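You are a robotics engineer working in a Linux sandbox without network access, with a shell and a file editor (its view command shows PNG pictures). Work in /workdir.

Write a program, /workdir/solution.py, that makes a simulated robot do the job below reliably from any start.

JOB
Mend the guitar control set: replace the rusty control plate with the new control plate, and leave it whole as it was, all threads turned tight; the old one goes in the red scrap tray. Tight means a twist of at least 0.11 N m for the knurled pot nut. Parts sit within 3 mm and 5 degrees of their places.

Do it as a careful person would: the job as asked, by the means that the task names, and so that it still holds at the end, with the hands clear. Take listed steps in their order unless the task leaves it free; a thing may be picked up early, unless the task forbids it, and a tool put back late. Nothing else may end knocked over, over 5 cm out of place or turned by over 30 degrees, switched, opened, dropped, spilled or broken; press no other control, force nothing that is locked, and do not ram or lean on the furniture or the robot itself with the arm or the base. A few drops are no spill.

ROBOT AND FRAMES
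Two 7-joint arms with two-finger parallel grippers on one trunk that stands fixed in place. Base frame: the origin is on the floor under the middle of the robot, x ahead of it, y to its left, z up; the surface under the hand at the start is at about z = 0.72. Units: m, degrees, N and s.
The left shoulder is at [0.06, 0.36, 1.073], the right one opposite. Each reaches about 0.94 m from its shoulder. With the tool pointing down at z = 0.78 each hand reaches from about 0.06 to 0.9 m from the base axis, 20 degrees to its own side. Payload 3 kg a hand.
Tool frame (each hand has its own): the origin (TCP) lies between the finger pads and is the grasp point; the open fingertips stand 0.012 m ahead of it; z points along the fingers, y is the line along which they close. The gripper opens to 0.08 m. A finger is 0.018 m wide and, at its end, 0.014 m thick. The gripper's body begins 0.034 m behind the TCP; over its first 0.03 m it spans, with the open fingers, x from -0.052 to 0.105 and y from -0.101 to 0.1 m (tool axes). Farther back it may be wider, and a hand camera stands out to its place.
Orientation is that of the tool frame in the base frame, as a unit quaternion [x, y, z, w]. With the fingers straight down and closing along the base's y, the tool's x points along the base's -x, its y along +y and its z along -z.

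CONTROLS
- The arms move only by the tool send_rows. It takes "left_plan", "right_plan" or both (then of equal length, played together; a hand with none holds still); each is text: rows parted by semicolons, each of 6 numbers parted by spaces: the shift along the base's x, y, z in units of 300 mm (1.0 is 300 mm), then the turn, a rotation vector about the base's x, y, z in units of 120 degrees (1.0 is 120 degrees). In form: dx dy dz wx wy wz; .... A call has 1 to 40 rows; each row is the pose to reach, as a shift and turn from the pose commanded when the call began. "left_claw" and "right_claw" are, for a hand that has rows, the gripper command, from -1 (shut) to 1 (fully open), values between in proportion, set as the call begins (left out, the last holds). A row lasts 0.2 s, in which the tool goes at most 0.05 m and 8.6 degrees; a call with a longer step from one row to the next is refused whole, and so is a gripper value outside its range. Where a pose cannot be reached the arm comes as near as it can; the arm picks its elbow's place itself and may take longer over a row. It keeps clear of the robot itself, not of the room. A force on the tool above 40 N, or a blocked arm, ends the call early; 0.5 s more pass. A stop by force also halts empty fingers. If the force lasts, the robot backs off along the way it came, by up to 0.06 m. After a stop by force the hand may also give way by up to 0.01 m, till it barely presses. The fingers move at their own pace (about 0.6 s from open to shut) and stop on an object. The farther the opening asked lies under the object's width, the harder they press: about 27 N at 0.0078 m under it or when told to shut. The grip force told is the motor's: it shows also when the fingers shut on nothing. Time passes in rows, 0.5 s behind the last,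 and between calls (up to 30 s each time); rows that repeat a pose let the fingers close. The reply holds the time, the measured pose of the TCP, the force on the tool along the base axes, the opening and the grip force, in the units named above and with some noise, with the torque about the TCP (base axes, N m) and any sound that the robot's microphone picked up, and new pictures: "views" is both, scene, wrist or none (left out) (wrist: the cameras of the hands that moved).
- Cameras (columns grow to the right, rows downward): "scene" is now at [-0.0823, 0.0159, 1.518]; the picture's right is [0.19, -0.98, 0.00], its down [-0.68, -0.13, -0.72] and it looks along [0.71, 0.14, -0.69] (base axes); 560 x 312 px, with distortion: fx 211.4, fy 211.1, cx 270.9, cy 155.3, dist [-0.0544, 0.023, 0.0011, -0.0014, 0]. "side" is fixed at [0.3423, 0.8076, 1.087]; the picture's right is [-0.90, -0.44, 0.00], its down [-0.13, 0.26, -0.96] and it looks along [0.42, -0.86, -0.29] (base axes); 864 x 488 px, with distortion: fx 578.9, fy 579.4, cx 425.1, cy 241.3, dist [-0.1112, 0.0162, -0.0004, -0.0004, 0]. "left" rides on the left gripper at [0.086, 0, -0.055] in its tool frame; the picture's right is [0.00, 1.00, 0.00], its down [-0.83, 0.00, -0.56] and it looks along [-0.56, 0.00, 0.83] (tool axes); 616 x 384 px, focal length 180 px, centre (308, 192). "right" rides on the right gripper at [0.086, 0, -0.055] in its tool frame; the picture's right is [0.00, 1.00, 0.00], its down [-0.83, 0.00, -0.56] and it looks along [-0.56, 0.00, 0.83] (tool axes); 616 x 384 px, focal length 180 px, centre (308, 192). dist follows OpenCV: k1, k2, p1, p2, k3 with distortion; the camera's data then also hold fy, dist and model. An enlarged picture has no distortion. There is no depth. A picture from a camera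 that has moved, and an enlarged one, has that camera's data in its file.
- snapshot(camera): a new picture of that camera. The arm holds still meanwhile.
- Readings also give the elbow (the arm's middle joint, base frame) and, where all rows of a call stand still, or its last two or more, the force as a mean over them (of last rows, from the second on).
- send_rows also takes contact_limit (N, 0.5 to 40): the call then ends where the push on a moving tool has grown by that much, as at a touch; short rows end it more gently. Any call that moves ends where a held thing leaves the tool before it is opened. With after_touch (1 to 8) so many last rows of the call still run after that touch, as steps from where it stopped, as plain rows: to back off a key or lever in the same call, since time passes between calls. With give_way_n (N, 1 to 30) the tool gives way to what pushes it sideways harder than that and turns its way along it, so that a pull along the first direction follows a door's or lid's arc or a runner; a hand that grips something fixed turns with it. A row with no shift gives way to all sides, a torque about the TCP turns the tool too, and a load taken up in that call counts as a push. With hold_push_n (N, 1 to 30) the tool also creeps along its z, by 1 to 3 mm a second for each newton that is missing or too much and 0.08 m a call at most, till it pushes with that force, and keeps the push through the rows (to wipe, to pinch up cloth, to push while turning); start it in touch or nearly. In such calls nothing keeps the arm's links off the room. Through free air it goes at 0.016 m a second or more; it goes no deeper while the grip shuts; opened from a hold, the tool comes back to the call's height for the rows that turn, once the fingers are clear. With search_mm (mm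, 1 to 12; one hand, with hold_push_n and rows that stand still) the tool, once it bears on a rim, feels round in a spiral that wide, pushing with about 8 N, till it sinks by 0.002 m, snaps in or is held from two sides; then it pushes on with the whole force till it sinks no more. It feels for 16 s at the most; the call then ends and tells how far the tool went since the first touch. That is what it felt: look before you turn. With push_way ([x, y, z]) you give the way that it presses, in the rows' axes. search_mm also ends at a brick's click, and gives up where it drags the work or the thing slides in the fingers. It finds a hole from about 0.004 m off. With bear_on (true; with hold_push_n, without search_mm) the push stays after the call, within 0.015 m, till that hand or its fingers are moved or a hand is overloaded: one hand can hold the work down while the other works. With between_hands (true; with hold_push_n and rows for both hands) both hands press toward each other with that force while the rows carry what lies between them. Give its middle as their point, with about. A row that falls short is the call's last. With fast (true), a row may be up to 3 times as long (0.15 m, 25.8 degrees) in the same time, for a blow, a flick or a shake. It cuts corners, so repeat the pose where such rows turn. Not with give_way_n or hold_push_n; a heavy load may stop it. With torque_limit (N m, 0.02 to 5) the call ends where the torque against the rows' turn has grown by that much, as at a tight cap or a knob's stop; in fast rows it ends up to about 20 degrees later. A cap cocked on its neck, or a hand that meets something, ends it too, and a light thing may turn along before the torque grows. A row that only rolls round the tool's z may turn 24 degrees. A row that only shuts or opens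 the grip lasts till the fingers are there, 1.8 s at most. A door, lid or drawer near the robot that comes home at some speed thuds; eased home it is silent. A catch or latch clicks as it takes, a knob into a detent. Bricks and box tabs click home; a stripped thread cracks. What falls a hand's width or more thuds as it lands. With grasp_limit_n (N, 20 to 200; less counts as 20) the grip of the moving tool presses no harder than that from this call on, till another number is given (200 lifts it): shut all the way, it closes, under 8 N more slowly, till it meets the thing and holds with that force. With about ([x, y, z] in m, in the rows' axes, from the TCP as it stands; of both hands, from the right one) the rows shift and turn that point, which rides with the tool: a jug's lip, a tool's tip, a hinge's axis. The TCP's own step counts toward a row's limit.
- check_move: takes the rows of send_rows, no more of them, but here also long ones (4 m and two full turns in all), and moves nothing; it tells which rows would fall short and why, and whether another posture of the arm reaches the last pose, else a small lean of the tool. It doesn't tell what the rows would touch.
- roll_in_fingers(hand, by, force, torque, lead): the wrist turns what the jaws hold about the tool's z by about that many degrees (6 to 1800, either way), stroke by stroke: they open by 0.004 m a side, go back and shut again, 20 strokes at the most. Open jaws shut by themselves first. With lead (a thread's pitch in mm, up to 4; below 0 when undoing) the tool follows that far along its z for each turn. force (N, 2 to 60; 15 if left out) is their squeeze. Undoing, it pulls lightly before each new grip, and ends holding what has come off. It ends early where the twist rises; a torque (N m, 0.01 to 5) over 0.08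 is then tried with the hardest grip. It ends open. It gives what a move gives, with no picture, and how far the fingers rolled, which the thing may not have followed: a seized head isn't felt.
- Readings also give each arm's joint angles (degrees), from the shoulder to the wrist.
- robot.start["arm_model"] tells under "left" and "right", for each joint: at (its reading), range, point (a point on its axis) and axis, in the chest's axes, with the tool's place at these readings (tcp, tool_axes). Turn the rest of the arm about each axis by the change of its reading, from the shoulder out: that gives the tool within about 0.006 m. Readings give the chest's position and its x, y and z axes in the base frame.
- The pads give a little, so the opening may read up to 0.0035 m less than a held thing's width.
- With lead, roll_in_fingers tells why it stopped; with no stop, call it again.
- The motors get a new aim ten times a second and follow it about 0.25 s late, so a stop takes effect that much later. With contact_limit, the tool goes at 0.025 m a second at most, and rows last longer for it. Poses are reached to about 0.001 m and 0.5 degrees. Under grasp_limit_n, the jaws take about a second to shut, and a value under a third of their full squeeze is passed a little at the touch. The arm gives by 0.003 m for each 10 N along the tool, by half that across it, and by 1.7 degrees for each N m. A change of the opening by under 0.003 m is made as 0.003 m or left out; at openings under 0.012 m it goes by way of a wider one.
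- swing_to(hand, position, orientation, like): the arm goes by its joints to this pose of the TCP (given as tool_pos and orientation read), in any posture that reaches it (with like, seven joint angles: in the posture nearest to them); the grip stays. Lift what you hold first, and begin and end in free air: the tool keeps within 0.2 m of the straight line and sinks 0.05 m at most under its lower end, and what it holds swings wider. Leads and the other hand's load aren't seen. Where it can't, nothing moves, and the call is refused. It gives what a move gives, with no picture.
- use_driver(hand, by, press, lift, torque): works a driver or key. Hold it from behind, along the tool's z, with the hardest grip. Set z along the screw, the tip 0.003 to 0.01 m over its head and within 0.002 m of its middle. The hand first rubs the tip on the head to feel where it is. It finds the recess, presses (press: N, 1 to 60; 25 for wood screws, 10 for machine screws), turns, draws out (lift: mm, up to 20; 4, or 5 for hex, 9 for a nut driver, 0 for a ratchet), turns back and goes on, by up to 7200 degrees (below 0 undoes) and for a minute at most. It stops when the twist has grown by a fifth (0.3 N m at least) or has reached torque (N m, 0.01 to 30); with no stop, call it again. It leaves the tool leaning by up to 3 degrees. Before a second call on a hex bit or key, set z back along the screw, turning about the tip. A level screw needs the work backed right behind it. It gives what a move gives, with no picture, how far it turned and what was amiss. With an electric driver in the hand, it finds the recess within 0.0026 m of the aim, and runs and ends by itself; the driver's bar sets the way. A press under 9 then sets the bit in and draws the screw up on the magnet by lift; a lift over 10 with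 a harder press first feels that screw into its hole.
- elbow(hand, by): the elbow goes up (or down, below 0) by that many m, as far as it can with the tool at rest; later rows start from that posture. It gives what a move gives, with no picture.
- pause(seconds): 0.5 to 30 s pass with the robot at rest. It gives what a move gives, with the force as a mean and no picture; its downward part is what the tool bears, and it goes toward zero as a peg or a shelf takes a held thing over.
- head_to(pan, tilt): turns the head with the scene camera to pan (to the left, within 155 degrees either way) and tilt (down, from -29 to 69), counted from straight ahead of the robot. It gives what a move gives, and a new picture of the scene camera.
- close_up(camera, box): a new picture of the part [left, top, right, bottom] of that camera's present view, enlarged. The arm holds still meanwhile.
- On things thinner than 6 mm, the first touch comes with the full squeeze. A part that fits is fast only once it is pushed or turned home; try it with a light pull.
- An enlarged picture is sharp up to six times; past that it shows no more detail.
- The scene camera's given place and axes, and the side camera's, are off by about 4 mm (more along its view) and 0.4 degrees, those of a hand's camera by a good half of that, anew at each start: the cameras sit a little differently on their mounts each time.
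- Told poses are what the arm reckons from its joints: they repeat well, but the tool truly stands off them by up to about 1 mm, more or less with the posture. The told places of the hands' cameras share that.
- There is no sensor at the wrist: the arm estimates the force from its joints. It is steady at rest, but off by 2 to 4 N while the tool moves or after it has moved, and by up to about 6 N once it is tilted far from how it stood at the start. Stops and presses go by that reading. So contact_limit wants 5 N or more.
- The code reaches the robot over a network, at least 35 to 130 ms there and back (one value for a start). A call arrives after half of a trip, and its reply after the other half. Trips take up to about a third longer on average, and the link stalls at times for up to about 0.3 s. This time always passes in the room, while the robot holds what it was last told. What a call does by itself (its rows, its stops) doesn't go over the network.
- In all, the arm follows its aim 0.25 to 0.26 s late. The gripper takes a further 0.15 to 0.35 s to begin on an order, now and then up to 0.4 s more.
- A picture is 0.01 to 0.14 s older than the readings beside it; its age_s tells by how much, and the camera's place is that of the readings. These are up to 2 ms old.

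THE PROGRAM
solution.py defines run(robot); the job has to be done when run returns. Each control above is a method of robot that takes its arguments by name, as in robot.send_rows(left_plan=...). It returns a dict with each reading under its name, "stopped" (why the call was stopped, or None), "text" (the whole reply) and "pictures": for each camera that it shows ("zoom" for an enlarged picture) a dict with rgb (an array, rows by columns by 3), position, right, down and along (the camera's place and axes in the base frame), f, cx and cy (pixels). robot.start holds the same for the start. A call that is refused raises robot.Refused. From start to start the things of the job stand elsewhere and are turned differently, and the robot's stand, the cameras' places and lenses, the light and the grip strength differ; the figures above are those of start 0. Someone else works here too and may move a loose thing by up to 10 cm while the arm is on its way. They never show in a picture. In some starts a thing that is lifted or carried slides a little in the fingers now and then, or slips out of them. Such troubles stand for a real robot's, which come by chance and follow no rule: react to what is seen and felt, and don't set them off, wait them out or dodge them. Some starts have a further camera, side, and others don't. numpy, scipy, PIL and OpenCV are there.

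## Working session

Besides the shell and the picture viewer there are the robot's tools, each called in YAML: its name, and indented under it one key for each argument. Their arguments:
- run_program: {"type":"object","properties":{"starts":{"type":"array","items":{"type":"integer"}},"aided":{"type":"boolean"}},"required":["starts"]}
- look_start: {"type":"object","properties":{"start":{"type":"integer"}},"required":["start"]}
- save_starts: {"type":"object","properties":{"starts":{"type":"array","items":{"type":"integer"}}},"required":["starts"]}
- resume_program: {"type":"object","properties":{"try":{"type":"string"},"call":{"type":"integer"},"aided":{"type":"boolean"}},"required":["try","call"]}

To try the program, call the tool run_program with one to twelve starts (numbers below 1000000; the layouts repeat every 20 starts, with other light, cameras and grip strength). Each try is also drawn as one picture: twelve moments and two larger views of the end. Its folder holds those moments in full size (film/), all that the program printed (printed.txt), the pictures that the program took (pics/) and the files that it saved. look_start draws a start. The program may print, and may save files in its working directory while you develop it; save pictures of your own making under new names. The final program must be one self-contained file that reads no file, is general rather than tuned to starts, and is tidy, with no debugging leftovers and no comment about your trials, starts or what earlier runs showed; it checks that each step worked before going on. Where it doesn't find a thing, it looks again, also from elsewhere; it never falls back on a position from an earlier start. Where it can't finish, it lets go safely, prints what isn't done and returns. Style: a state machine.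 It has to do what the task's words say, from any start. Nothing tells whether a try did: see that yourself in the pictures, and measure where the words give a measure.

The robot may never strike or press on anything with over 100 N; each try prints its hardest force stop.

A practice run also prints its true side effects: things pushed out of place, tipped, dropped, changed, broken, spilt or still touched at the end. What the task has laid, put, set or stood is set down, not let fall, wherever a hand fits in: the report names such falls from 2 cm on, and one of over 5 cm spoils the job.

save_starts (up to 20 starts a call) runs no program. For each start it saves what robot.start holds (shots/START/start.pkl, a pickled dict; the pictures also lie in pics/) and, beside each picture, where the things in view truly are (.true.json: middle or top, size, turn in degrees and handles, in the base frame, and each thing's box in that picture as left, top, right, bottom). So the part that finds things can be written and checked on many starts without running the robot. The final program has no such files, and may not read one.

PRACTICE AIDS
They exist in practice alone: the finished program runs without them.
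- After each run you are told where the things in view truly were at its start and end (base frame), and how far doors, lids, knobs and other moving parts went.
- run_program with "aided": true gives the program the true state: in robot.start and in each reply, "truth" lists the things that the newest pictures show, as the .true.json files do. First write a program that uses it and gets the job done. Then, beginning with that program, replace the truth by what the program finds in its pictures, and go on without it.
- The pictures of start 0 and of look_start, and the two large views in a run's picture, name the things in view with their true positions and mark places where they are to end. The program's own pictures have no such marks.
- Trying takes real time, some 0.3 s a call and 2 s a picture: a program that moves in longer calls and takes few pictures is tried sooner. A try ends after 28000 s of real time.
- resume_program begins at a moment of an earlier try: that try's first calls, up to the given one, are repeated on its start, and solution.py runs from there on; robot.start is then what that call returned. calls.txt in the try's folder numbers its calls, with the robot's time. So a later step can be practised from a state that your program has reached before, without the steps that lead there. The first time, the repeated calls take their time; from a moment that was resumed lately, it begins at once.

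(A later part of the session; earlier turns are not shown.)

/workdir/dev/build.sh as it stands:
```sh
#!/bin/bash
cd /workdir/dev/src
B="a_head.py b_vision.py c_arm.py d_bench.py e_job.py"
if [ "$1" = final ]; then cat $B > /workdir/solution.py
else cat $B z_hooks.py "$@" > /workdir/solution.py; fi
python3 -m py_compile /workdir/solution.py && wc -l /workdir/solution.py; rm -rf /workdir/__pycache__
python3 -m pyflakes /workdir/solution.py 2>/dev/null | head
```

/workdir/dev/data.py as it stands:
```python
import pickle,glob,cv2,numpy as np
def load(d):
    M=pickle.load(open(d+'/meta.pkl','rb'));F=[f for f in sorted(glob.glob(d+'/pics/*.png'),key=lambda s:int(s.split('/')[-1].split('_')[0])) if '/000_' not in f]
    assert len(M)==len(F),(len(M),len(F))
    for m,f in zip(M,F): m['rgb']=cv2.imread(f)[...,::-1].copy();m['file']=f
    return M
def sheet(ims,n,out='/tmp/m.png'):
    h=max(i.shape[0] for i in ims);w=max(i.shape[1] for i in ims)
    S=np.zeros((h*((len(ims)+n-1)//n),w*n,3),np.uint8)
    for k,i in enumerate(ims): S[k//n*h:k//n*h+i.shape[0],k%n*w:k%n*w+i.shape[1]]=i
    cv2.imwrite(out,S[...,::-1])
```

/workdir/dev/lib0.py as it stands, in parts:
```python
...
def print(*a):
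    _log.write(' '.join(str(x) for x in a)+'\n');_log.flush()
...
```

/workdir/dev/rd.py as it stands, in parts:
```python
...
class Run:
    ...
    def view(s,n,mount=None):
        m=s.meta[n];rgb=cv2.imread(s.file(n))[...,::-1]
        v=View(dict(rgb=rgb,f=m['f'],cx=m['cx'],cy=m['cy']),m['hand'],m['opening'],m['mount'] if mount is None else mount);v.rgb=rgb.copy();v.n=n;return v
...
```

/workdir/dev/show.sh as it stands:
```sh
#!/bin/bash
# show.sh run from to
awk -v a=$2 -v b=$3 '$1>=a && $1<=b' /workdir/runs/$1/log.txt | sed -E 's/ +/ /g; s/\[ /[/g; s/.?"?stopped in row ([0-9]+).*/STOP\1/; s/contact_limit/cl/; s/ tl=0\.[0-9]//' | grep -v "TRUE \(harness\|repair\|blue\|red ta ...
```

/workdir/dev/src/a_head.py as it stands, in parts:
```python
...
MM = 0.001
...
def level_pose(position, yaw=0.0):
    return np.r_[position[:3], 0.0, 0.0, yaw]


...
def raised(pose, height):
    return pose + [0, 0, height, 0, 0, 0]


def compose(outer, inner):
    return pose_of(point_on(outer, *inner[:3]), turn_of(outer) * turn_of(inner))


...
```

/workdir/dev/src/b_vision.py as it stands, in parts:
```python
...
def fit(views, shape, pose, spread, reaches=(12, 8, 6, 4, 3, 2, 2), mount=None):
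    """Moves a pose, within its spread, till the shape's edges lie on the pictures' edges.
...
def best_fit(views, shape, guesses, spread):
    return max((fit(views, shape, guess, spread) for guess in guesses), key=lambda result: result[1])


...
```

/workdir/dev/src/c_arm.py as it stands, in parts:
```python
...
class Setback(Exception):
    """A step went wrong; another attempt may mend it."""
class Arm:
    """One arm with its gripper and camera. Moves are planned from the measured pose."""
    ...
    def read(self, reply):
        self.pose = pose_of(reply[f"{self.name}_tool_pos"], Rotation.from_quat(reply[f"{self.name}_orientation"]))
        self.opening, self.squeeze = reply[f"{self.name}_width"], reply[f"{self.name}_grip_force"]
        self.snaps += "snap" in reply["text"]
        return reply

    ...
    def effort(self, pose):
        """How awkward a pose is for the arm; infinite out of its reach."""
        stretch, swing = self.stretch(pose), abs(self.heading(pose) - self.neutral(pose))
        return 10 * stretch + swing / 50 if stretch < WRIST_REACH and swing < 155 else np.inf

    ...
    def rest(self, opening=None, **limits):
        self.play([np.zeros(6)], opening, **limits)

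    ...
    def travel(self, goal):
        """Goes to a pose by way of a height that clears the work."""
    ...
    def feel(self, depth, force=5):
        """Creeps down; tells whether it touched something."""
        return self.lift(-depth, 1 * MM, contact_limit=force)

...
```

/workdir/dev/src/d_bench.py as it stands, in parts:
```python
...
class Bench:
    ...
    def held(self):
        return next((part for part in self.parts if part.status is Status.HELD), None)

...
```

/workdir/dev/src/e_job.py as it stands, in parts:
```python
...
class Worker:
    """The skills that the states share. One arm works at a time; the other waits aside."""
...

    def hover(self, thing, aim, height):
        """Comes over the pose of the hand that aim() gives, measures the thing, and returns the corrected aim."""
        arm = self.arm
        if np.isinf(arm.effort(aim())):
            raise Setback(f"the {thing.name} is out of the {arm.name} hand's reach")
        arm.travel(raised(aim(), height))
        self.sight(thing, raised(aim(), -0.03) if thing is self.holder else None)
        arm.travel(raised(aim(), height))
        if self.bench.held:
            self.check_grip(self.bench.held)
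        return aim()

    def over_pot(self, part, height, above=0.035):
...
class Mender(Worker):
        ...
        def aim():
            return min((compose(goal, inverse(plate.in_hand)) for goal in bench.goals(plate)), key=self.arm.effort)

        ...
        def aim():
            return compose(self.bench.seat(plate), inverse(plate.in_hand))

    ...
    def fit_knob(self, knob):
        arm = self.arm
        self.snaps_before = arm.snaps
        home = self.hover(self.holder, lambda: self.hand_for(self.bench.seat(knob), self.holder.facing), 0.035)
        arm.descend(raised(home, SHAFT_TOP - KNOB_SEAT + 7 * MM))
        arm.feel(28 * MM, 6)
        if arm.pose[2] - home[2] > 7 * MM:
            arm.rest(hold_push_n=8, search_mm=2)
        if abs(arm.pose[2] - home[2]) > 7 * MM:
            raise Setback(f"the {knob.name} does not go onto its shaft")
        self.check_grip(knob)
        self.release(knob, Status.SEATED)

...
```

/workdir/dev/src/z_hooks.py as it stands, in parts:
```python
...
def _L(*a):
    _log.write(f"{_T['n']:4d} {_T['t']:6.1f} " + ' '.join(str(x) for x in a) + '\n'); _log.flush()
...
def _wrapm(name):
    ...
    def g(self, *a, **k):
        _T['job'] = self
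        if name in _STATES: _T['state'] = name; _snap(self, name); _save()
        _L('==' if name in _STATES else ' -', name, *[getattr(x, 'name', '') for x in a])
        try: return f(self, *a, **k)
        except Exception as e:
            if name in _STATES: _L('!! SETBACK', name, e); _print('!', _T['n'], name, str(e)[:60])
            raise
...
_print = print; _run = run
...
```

```bash
cd /workdir/dev; cat > sub.py <<'E'
def sub(p,a,b):
    p='/workdir/dev/src/'+p;s=open(p).read(); assert s.count(a)==1,(p,a,s.count(a)); open(p,'w').write(s.replace(a,b))
E
python3 - <<'E'
from sub import sub
sub('b_vision.py','''    return max((fit(views, shape, guess, spread) for guess in guesses), key=lambda result: result[1])
''','''    """The best fit from several guesses; the first one stands unless another is clearly better."""
    results = [fit(views, shape, guess, spread) for guess in guesses]
    best = max(results, key=lambda result: result[1])
    return best if best[1] > results[0][1] + 0.03 else results[0]
''')
sub('e_job.py','''    def hover(self, thing, aim, height):
        """Comes over the pose of the hand that aim() gives, measures the thing, and returns the corrected aim."""
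        arm = self.arm
        if np.isinf(arm.effort(aim())):
            raise Setback(f"the {thing.name} is out of the {arm.name} hand's reach")
        arm.travel(raised(aim(), height))
''','''    def hover(self, thing, aim, height):
        """Comes over the pose of the hand that aim() gives, measures the thing, and returns the corrected aim.

        A plate in the hand hides what is under it, so with one the thing is measured from beside.
        """
        arm = self.arm
        if np.isinf(arm.effort(aim())):
            raise Setback(f"the {thing.name} is out of the {arm.name} hand's reach")
        aside = 0.065 * isinstance(self.bench.held, Plate)
        arm.travel(min((compose(raised(aim(), height), level_pose([0, way, 0])) for way in (aside, -aside)),
                       key=arm.stretch))
''')
sub('e_job.py','''        arm.feel(28 * MM, 6)
        if arm.pose[2] - home[2] > 7 * MM:
            arm.rest(hold_push_n=8, search_mm=2)
''','''        arm.feel(28 * MM, 10)
        if arm.pose[2] - home[2] > 7 * MM:
            arm.rest(hold_push_n=8, search_mm=1 + self.attempt // 2)
''')
E
./build.sh; ./show.sh 027_start12 486 552 150 | grep -v "^ [0-9]* [0-9.]* [lr] "; ./show.sh 027_start13 278 296 150 | grep -v "^ [0-9]* [0-9.]* [lr] "
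```

```text
1306 /workdir/solution.py
 487 823.0 TRUE knurled control knob [0.559, -0.052, 0.739] -115.0 0
 487 823.0 cand [487] ['0.93 [557.3 -52.1 729. 0. ]', '0.19 [555.8 -31.1 729. 0. ]', '0.18 [524.3 9.4 729. 0. ]']
 491 828.2 fit KNOB [489, 491] q=1.00 [558.6 -51.8 729. 0. 0. -1.7] d [1.4 0.3 0. 0. 0. -1.7] 
 491 828.2 == pick_up outer knob
 495 835.6 fit KNOB [495] q=1.00 [558.7 -51.9 729. 0. 0. -2.3] d [0.1 -0.2 0. 0. 0. -0.5] 
 503 847.6 fit KNOB [503] q=0.72 [558.5 -52.1 729. 0. 0. 1.2] d [-0.3 -0.1 0. 0. 0. 3.5] 
 505 851.3 == fit_knob outer knob
 508 854.9 TRUE knurled control knob [0.634, -0.089, 0.825] -114.0 0
 508 854.9 fit HOLDER [508] q=0.82 [634.2 -30. 729. 0. 0. -90.5] d [0.2 0.4 0. 0. 0. 0.1] 
 513 865.5 == press_knob outer knob
 517 869.5 TRUE knurled control knob [0.633, -0.088, 0.791] -114.0 0
 517 869.5 fit HOLDER [517] q=0.81 [634.3 -30.3 729. 0. 0. -90.5] d [0. -0.3 0. 0. 0. -0. ] 
 520 877.0 == pick_up middle knob
 524 881.5 TRUE knurled pot nut [0.634, -0.088, 0.775] -148.0 0
 524 881.5 TRUE knurled control knob [0.634, -0.088, 0.79] -114.0 0
 524 881.5 fit KNOB [524] q=0.79 [559.8 20. 729. 0. 0. -84.6] d [0.5 -0. 0. 0. 0. 3.2] 
 532 893.5 fit KNOB [532] q=0.76 [558.9 20.2 729. 0. 0. -86.1] d [-0.9 0.2 0. 0. 0. -1.5] 
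 534 897.4 == fit_knob middle knob
 537 900.9 TRUE knurled control knob [0.634, -0.035, 0.825] -93.0 0
 537 900.9 fit HOLDER [537] q=0.87 [634.4 -30.4 729. 0. 0. -90.6] d [0.1 -0.1 0. 0. 0. -0.1] 
 541 910.6 == press_knob middle knob
 545 914.5 TRUE knurled control knob [0.635, -0.034, 0.791] -93.0 0
 545 914.5 fit HOLDER [545] q=0.86 [634.3 -30.2 729. 0. 0. -90.6] d [-0.1 0.2 0. 0. 0. -0. ] 
 549 923.4 == inspect 
 551 924.6 TRUE new control plate [0.635, -0.031, 0.771] -90.0 0
 551 924.6 TRUE knurled control knob [0.634, -0.034, 0.79] -93.0 0
 551 924.6 TRUE rusty control plate [0.642, -0.23, 0.734] -180.0 0
 551 924.6 fit HOLDER [551] q=0.92 [634.3 -30.1 729. 0. 0. -90.6] d [0. 0.1 0. 0. 0. 0. ] 
 278 454.7 fit NUT [278] q=0.10 [567.5 40.5 720. 0. 0. -143.1] d [2.4 -0.3 0. 0. 0. -0. ] 
 278 454.7 !! SETBACK pick_up the outer nut is not where it was
 278 454.7 == recover outer nut
 280 458.0 == find outer nut
 280 458.0 - search outer nut 
 282 459.6 cand [282] ['0.85 [553. 121.8 729. 0. ]', '0.24 [580.3 119. 729. 0. ]', '0.22 [580.3 186.9 729. 0. ]']
 286 464.9 fit NUT [284, 286] q=0.97 [558.2 125. 720. 0. 0. 0. ] d [5.2 3.1 -9. 0. 0. 0. ] 
 286 464.9 == pick_up outer nut
 290 470.8 fit NUT [290] q=0.95 [557.7 125. 720. 0. 0. 0. ] d [-0.5 0.1 0. 0. 0. -0. ] 
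 294 477.2 fit NUT [294] q=0.78 [557.5 124.8 720. 0. 0. 0. ] d [-0.2 -0.2 0. 0. 0. -0. ] 
 296 480.9 == start_nut outer nut
```

```bash
cd /workdir/dev; python3 - <<'E'
from rd import *
R=Run('027_start13')
ns=[f['views'][0] for f in R.fits if f['name']=='HOLDER' and not any(f['fitted'][4:]) and not f['held']]
print(ns)
R2=Run('027_start14')
ns2=[n for f in R2.fits if f['name']=='HOLDER' and not any(f['fitted'][4:]) and not f['held'] for n in f['views']]
print(ns2)
sheet([R2.view(n).rgb for n in sorted(set(ns2))][:6],2)
E
```

```text
[]
[230, 232, 234, 236, 238, 240, 232, 234, 236, 238, 240, 232, 234, 236, 238, 240]
```

View /tmp/m.png

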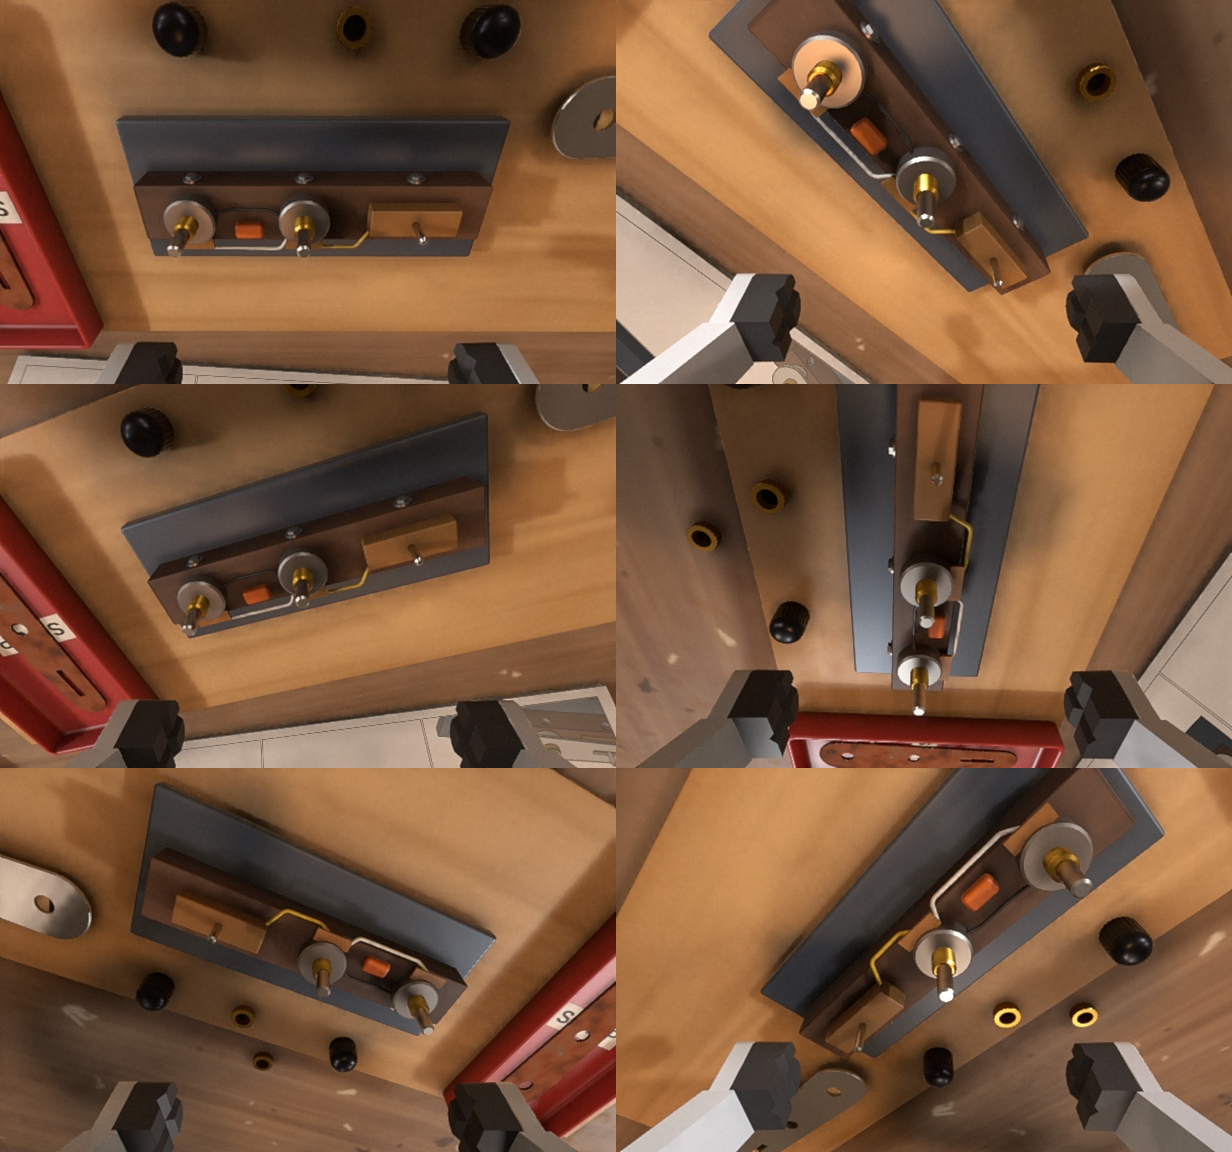

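```bash
cd /workdir/dev; cat > src/x3.py <<'E'

_D = dict(left=None, count=0, P=0.45, MAX=6)
_take = Worker.take
def _take2(self, part, pose):
    _take(self, part, pose)
    if 'rng' not in _D: _D['rng'] = np.random.default_rng(int(abs(self.robot.start['left_tool_pos'][0]) * 1e4) + int(self.robot.start['pictures']['left']['rgb'].sum()) % 1000)
    g = _D['rng']; _D['left'] = None
    if g.random() < _D['P'] and _D['count'] < _D['MAX']: _D['left'] = g.uniform(0.01, 0.47 if isinstance(part, Plate) else 0.21)
Worker.take = _take2
_play3 = Arm.play
def _play4(self, rows, opening=None, **k):
    rows = np.array(rows, float); job = _T.get('job')
    if job and job.bench.held and _D['left'] is not None and opening is None and self.gripping and 'hold_push_n' not in k:
        run = np.cumsum(np.linalg.norm(np.diff(np.r_[np.zeros((1, 3)), rows[:, :3]], axis=0), axis=1))
        if run[-1] > _D['left']:
            i = int(np.searchsorted(run, _D['left'])); f = (_D['left'] - (run[i - 1] if i else 0)) / (run[i] - (run[i - 1] if i else 0))
            part = rows[:i + 1].copy(); part[i] = rows[i] * f + (rows[i - 1] if i else 0) * (1 - f)
            _D['left'] = None
            if _play3(self, part, None, **k): return True
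            _D['count'] += 1; _L('DROP', job.bench.held.name); _print('DROP', _T['n'], _T['state'], job.bench.held.name)
            _play3(self, [np.zeros(6)], self.opening + .014); _play3(self, [np.zeros(6)], 0)
            return True
        _D['left'] -= run[-1]
    return _play3(self, rows, opening, **k)
Arm.play = _play4
E
sed -i "s/_print('!', _T\['n'\], name, str(e)\[:60\])/'was stopped on its way' in str(e) and _T['arm'].opening < .001 or _print('!', _T['n'], name, str(e)[:60])/" src/z_hooks.py; ./build.sh x3.py
```

```text
1331 /workdir/solution.py
```

run_program:
  starts: [2,4,7,9,10,11,19,0]
  aided: true

```text
start 2: the program ran to its end; ended at 710 s after 442 calls; force stops 0; side effects: none; picture: runs/028_start2/film.png
truly, at the start (base frame, m): new control plate middle [0.545, 0.165, 0.739], turned -90.0 degrees; knurled pot nut middle [0.585, -0.034, 0.775], turned -90.0 degrees; knurled control knob middle [0.585, -0.034, 0.79], turned -90.0 degrees; knurled pot nut middle [0.585, -0.088, 0.775], turned -90.0 degrees; knurled control knob middle [0.585, -0.088, 0.79], turned -90.0 degrees; rusty control plate middle [0.585, -0.03, 0.771], turned -90.0 degrees; scrap tray top [0.595, -0.23, 0.733], turned -90.0 degrees; red scrap tray middle [0.595, -0.23, 0.74], turned -90.0 degrees; harness holder middle [0.585, -0.03, 0.761], turned -90.0 degrees; repair parts board middle [0.595, -0.03, 0.729], turned -90.0 degrees; blue flannel middle [0.73, -0.451, 0.737], its own corners [[0.7, -0.378, 0.721], [0.656, -0.479, 0.722], [0.753, -0.547, 0.727], [0.804, -0.371, 0.723]], 30% lying open; repair leaflet middle [0.844, -0.12, 0.853], turned -89.0 degrees; red tape gun middle [0.93, 0.396, 0.749], turned -90.0 degrees
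truly, at the end (base frame, m): new control plate middle [0.529, -0.024, 0.739], turned -92.0 degrees; knurled pot nut middle [0.56, -0.033, 0.743], turned -114.0 degrees; knurled control knob middle [0.509, -0.001, 0.739], turned -90.0 degrees; knurled pot nut middle [0.48, -0.076, 0.723], turned 115.0 degrees; knurled control knob middle [0.509, -0.07, 0.739], turned -90.0 degrees; rusty control plate middle [0.593, -0.23, 0.734], turned 180.0 degrees; scrap tray top [0.595, -0.23, 0.733], turned -90.0 degrees; red scrap tray middle [0.595, -0.23, 0.74], turned -90.0 degrees; blue flannel middle [0.73, -0.451, 0.737], its own corners [[0.7, -0.378, 0.721], [0.656, -0.479, 0.722], [0.753, -0.547, 0.727], [0.804, -0.371, 0.723]], 30% lying open
DROP 64 park middle knob
DROP 128 park outer nut
DROP 191 park middle nut
! 241 pick_up the left hand was stopped on its way
! 253 pick_up the right hand was stopped on its way
! 264 pick_up the right hand was stopped on its way
! 274 pick_up the left hand was stopped on its way
! 283 pick_up the middle nut is not where it was
DROP 339 pick_up new plate
! 341 pick_up the new plate is not in the fingers
! 359 pick_up the new plate is not in the fingers
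DROP 381 fit_plate new plate
! 401 pick_up the new plate is not where it was
! 422 pick_up the left hand was stopped on its way
! 430 pick_up the left hand was stopped on its way
! 437 pick_up the left hand was stopped on its way
Stopped: the left hand was stopped on its way. Not done: new plate, outer nut, middle nut, outer knob, middle knob.
calls 442 t 710.2 cpu 27

start 4: the program ran to its end; ended at 502 s after 306 calls; force stops 5, the hardest at 40 N; side effects: none; picture: runs/028_start4/film.png
truly, at the start (base frame, m): new control plate middle [0.545, 0.265, 0.739], turned -90.0 degrees; knurled pot nut middle [0.585, 0.066, 0.775], turned -90.0 degrees; knurled control knob middle [0.585, 0.066, 0.79], turned -90.0 degrees; knurled pot nut middle [0.585, 0.012, 0.775], turned -90.0 degrees; knurled control knob middle [0.585, 0.012, 0.79], turned -90.0 degrees; rusty control plate middle [0.585, 0.07, 0.771], turned -90.0 degrees; scrap tray top [0.595, -0.13, 0.733], turned -90.0 degrees; red scrap tray middle [0.595, -0.13, 0.74], turned -90.0 degrees; harness holder middle [0.585, 0.07, 0.761], turned -90.0 degrees; repair parts board middle [0.595, 0.07, 0.729], turned -90.0 degrees; repair leaflet middle [0.818, 0.003, 0.853], turned -90.0 degrees; blue flannel middle [0.73, -0.351, 0.737], its own corners [[0.7, -0.278, 0.721], [0.656, -0.378, 0.722], [0.753, -0.447, 0.727], [0.804, -0.271, 0.723]], 30% lying open
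truly, at the end (base frame, m): new control plate middle [0.53, 0.135, 0.743], turned -91.0 degrees; knurled pot nut middle [0.522, 0.148, 0.732], turned 121.0 degrees; knurled control knob middle [0.509, 0.116, 0.739], turned -90.0 degrees; knurled pot nut middle [0.511, 0.02, 0.732], turned 113.0 degrees; knurled control knob middle [0.509, 0.068, 0.739], turned -90.0 degrees; rusty control plate middle [0.598, -0.13, 0.734], turned -180.0 degrees; scrap tray top [0.595, -0.13, 0.733], turned -90.0 degrees; blue flannel middle [0.73, -0.351, 0.737], its own corners [[0.7, -0.278, 0.721], [0.656, -0.378, 0.722], [0.753, -0.447, 0.727], [0.804, -0.271, 0.723]], 30% lying open
DROP 199 park middle nut
DROP 260 fit_plate new plate
! 281 pick_up the right hand was stopped on its way
! 285 pick_up the right hand was stopped on its way
! 289 pick_up the right hand was stopped on its way
! 293 pick_up the right hand fell short of its aim
! 297 pick_up the right hand was stopped on its way
! 301 pick_up the right hand was stopped on its way
Stopped: the right hand was stopped on its way. Not done: new plate, outer nut, middle nut, outer knob, middle knob.
calls 306 t 502.4 cpu 17

start 7: the program ran to its end; ended at 591 s after 351 calls; force stops 0; side effects: cp old was dropped, not set down; rusty control plate was let fall 8 cm into its place; picture: runs/028_start7/film.png
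truly, at the start (base frame, m): new control plate middle [0.695, 0.265, 0.739], turned -90.0 degrees; knurled pot nut middle [0.735, 0.066, 0.775], turned -90.0 degrees; knurled control knob middle [0.735, 0.066, 0.79], turned -90.0 degrees; knurled pot nut middle [0.735, 0.012, 0.775], turned -90.0 degrees; knurled control knob middle [0.735, 0.012, 0.79], turned -90.0 degrees; rusty control plate middle [0.735, 0.07, 0.771], turned -90.0 degrees; scrap tray top [0.745, -0.13, 0.733], turned -90.0 degrees; red scrap tray middle [0.745, -0.13, 0.74], turned -90.0 degrees; harness holder middle [0.735, 0.07, 0.761], turned -90.0 degrees; repair parts board middle [0.745, 0.07, 0.729], turned -90.0 degrees; blue flannel middle [0.88, -0.351, 0.737], its own corners [[0.85, -0.278, 0.721], [0.806, -0.378, 0.722], [0.903, -0.447, 0.727], [0.954, -0.271, 0.723]], 30% lying open; repair leaflet middle [1.008, 0.019, 0.853], turned -98.0 degrees
truly, at the end (base frame, m): new control plate middle [0.695, 0.265, 0.739], turned -90.0 degrees; knurled pot nut middle [0.66, 0.159, 0.732], turned 112.0 degrees; knurled control knob middle [0.659, 0.085, 0.739], turned -90.0 degrees; knurled pot nut middle [0.612, 0.028, 0.723], turned 112.0 degrees; knurled control knob middle [0.659, 0.002, 0.739], turned -90.0 degrees; rusty control plate middle [0.741, -0.039, 0.739], turned -159.0 degrees; scrap tray top [0.745, -0.13, 0.733], turned -90.0 degrees
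DROP 123 park outer nut
DROP 192 park middle nut
DROP 231 scrap_plate rusty plate
! 251 pick_up the rusty plate is not where it was
! 270 pick_up the rusty plate is not where it was
! 288 pick_up the rusty plate is not where it was
! 310 pick_up the rusty plate is not where it was
! 328 pick_up the rusty plate is not where it was
! 346 pick_up the rusty plate is not where it was
Stopped: the rusty plate is not where it was. Not done: rusty plate, new plate, outer nut, middle nut, outer knob, middle knob.
calls 351 t 590.9 cpu 36

start 9: the program ran to its end; ended at 665 s after 376 calls; force stops 0; side effects: cp holder was pushed out of place; picture: runs/028_start9/film.png
truly, at the start (base frame, m): new control plate middle [0.545, 0.165, 0.739], turned -90.0 degrees; knurled pot nut middle [0.585, -0.034, 0.775], turned -90.0 degrees; knurled control knob middle [0.585, -0.034, 0.79], turned -90.0 degrees; knurled pot nut middle [0.585, -0.088, 0.775], turned -90.0 degrees; knurled control knob middle [0.585, -0.088, 0.79], turned -90.0 degrees; rusty control plate middle [0.585, -0.03, 0.771], turned -90.0 degrees; scrap tray top [0.595, -0.23, 0.733], turned -90.0 degrees; red scrap tray middle [0.595, -0.23, 0.74], turned -90.0 degrees; harness holder middle [0.585, -0.03, 0.761], turned -90.0 degrees; repair parts board middle [0.595, -0.03, 0.729], turned -90.0 degrees; blue flannel middle [0.73, -0.451, 0.737], its own corners [[0.7, -0.378, 0.721], [0.656, -0.478, 0.722], [0.753, -0.547, 0.727], [0.804, -0.371, 0.723]], 30% lying open; repair leaflet middle [0.828, -0.04, 0.853], turned -88.0 degrees
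truly, at the end (base frame, m): new control plate middle [0.545, 0.165, 0.739], turned -90.0 degrees; knurled pot nut middle [0.466, 0.002, 0.773], turned 62.0 degrees; knurled control knob middle [0.465, 0.002, 0.787], turned 62.0 degrees; knurled pot nut middle [0.492, 0.05, 0.776], turned 64.0 degrees; knurled control knob middle [0.49, 0.05, 0.79], turned 100.0 degrees; rusty control plate middle [0.465, -0.001, 0.769], turned 62.0 degrees; scrap tray top [0.595, -0.23, 0.733], turned -90.0 degrees; red scrap tray middle [0.595, -0.23, 0.74], turned -90.0 degrees; blue flannel middle [0.73, -0.451, 0.737], its own corners [[0.7, -0.378, 0.721], [0.656, -0.478, 0.722], [0.753, -0.547, 0.727], [0.804, -0.371, 0.723]], 30% lying open
DROP 38 pull_knob outer knob
! 40 pull_knob the outer knob is not in the fingers
DROP 85 park outer knob
! 109 pull_knob the holder is not where it was
DROP 129 park outer knob
! 150 pull_knob the holder is not where it was
! 187 find the holder is not to be seen
! 224 find the holder is not to be seen
! 261 find the holder is not to be seen
! 298 find the holder is not to be seen
! 335 find the holder is not to be seen
! 372 find the holder is not to be seen
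Stopped: the holder is not to be seen. Not done: rusty plate, new plate, outer knob, middle knob, outer nut, middle nut.
calls 376 t 664.5 cpu 103

start 10: the program ran to its end; ended at 573 s after 336 calls; force stops 2, the hardest at 40 N; side effects: none; picture: runs/028_start10/film.png
truly, at the start (base frame, m): new control plate middle [0.645, 0.215, 0.739], turned -90.0 degrees; knurled pot nut middle [0.685, 0.016, 0.775], turned -90.0 degrees; knurled control knob middle [0.685, 0.016, 0.79], turned -90.0 degrees; knurled pot nut middle [0.685, -0.038, 0.775], turned -90.0 degrees; knurled control knob middle [0.685, -0.038, 0.79], turned -90.0 degrees; rusty control plate middle [0.685, 0.02, 0.771], turned -90.0 degrees; scrap tray top [0.695, -0.18, 0.733], turned -90.0 degrees; harness holder middle [0.685, 0.02, 0.761], turned -90.0 degrees; red scrap tray middle [0.695, -0.18, 0.74], turned -90.0 degrees; repair parts board middle [0.695, 0.02, 0.729], turned -90.0 degrees; repair leaflet middle [0.924, -0.017, 0.853], turned -93.0 degrees; blue flannel middle [0.83, -0.401, 0.737], its own corners [[0.8, -0.328, 0.721], [0.756, -0.429, 0.722], [0.853, -0.497, 0.727], [0.904, -0.321, 0.723]], 30% lying open
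truly, at the end (base frame, m): new control plate middle [0.623, 0.163, 0.745], turned -90.0 degrees; knurled pot nut middle [0.6, 0.008, 0.732], turned 146.0 degrees; knurled control knob middle [0.601, 0.058, 0.739], turned -89.0 degrees; knurled pot nut middle [0.604, -0.061, 0.732], turned 68.0 degrees; knurled control knob middle [0.603, -0.015, 0.739], turned -65.0 degrees; rusty control plate middle [0.692, -0.177, 0.734], turned -179.0 degrees; scrap tray top [0.692, -0.179, 0.733], turned -89.0 degrees
DROP 40 park outer knob
DROP 188 park middle nut
DROP 251 fit_plate new plate
! 271 pick_up the new plate is not in the fingers
! 283 pick_up the new plate is not in the fingers
! 296 pick_up the new plate is not in the fingers
! 311 pick_up the new plate is not where it was
! 327 pick_up the left hand was stopped on its way
! 331 pick_up the left hand was stopped on its way
Stopped: the left hand was stopped on its way. Not done: new plate, outer nut, middle nut, outer knob, middle knob.
calls 336 t 573.0 cpu 20

start 11: the program ran to its end; ended at 1037 s after 628 calls; force stops 0; side effects: none; picture: runs/028_start11/film.png
truly, at the start (base frame, m): new control plate middle [0.595, 0.165, 0.739], turned -90.0 degrees; knurled pot nut middle [0.635, -0.034, 0.775], turned -90.0 degrees; knurled control knob middle [0.635, -0.034, 0.79], turned -90.0 degrees; knurled pot nut middle [0.635, -0.088, 0.775], turned -90.0 degrees; knurled control knob middle [0.635, -0.088, 0.79], turned -90.0 degrees; rusty control plate middle [0.635, -0.03, 0.771], turned -90.0 degrees; scrap tray top [0.645, -0.23, 0.733], turned -90.0 degrees; red scrap tray middle [0.645, -0.23, 0.74], turned -90.0 degrees; harness holder middle [0.635, -0.03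, 0.761], turned -90.0 degrees; repair parts board middle [0.645, -0.03, 0.729], turned -90.0 degrees; repair leaflet middle [0.9, -0.076, 0.853], turned -94.0 degrees; blue flannel middle [0.78, -0.451, 0.737], its own corners [[0.75, -0.378, 0.721], [0.706, -0.479, 0.722], [0.803, -0.547, 0.727], [0.854, -0.371, 0.723]], 30% lying open
truly, at the end (base frame, m): new control plate middle [0.634, -0.032, 0.771], turned -93.0 degrees; knurled pot nut middle [0.634, -0.036, 0.775], turned 166.0 degrees; knurled control knob middle [0.634, -0.036, 0.79], turned 111.0 degrees; knurled pot nut middle [0.631, -0.09, 0.775], turned -123.0 degrees; knurled control knob middle [0.631, -0.09, 0.79], turned -137.0 degrees; rusty control plate middle [0.642, -0.23, 0.734], turned 180.0 degrees; scrap tray top [0.645, -0.23, 0.733], turned -90.0 degrees; red scrap tray middle [0.645, -0.23, 0.74], turned -90.0 degrees; blue flannel middle [0.78, -0.451, 0.737], its own corners [[0.75, -0.378, 0.721], [0.706, -0.479, 0.722], [0.803, -0.547, 0.727], [0.854, -0.371, 0.723]], 30% lying open
DROP 39 park outer knob
DROP 71 park outer knob
DROP 93 park middle knob
DROP 163 park outer nut
DROP 229 park middle nut
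DROP 510 park outer knob
The new plate is on, the nuts are tight, the knobs are fast and the rusty plate is in the tray.
calls 628 t 1037.1 cpu 25

start 19: the program ran to its end; ended at 727 s after 438 calls; force stops 0; side effects: none; picture: runs/028_start19/film.png
truly, at the start (base frame, m): new control plate middle [0.645, 0.165, 0.739], turned -90.0 degrees; knurled pot nut middle [0.685, -0.034, 0.775], turned -90.0 degrees; knurled control knob middle [0.685, -0.034, 0.79], turned -90.0 degrees; knurled pot nut middle [0.685, -0.088, 0.775], turned -90.0 degrees; knurled control knob middle [0.685, -0.088, 0.79], turned -90.0 degrees; rusty control plate middle [0.685, -0.03, 0.771], turned -90.0 degrees; scrap tray top [0.695, -0.23, 0.733], turned -90.0 degrees; red scrap tray middle [0.695, -0.23, 0.74], turned -90.0 degrees; harness holder middle [0.685, -0.03, 0.761], turned -90.0 degrees; repair parts board middle [0.695, -0.03, 0.729], turned -90.0 degrees
truly, at the end (base frame, m): new control plate middle [0.683, -0.031, 0.771], turned -90.0 degrees; knurled pot nut middle [0.61, 0.06, 0.732], turned 67.0 degrees; knurled control knob middle [0.609, 0.0, 0.739], turned -90.0 degrees; knurled pot nut middle [0.628, -0.081, 0.732], turned 93.0 degrees; knurled control knob middle [0.608, -0.073, 0.739], turned -90.0 degrees; rusty control plate middle [0.697, -0.23, 0.734], turned 180.0 degrees; scrap tray top [0.695, -0.23, 0.733], turned -90.0 degrees; red scrap tray middle [0.695, -0.23, 0.74], turned -90.0 degrees
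DROP 58 park middle knob
DROP 187 park middle nut
DROP 285 start_nut outer nut
DROP 332 start_nut outer nut
! 353 pick_up the outer nut is not where it was
! 371 pick_up the outer nut is not where it was
! 383 pick_up the outer nut is not where it was
! 399 pick_up the outer nut is not where it was
! 416 pick_up the outer nut is not where it was
! 433 pick_up the outer nut is not where it was
Stopped: the outer nut is not where it was. Not done: outer nut, middle nut, outer knob, middle knob.
calls 438 t 726.9 cpu 20

start 0: the program ran to its end; ended at 560 s after 333 calls; force stops 0; side effects: cp old was dropped, not set down; rusty control plate was let fall 5 cm into its place; picture: runs/028_start0/film.png
truly, at the start (base frame, m): new control plate middle [0.695, 0.315, 0.739], turned -90.0 degrees; knurled pot nut middle [0.735, 0.116, 0.775], turned -90.0 degrees; knurled control knob middle [0.735, 0.116, 0.79], turned -90.0 degrees; knurled pot nut middle [0.735, 0.062, 0.775], turned -90.0 degrees; knurled control knob middle [0.735, 0.062, 0.79], turned -90.0 degrees; rusty control plate middle [0.735, 0.12, 0.771], turned -90.0 degrees; scrap tray top [0.745, -0.08, 0.733], turned -90.0 degrees; red scrap tray middle [0.745, -0.08, 0.74], turned -90.0 degrees
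truly, at the end (base frame, m): new control plate middle [0.695, 0.315, 0.739], turned -90.0 degrees; knurled pot nut middle [0.659, 0.121, 0.732], turned 112.0 degrees; knurled control knob middle [0.661, 0.183, 0.739], turned -90.0 degrees; knurled pot nut middle [0.614, 0.078, 0.723], turned 112.0 degrees; knurled control knob middle [0.659, 0.048, 0.739], turned -91.0 degrees; rusty control plate middle [0.743, -0.038, 0.751], turned -102.0 degrees; scrap tray top [0.745, -0.08, 0.733], turned -90.0 degrees
DROP 55 pull_knob middle knob
! 219 pick_up the rusty plate is not in the fingers
! 222 scrap_plate the rusty plate is not seen in the fingers
! 224 scrap_plate the rusty plate is not seen in the fingers
DROP 226 park rusty plate
DROP 250 scrap_plate rusty plate
! 285 pick_up the rusty plate is not where it was
! 306 pick_up the right hand was stopped on its way
! 312 pick_up the right hand was stopped on its way
! 320 pick_up the right hand was stopped on its way
! 328 pick_up the right hand was stopped on its way
Stopped: the right hand was stopped on its way. Not done: rusty plate, new plate, outer nut, middle nut, outer knob, middle knob.
calls 333 t 559.5 cpu 20
```

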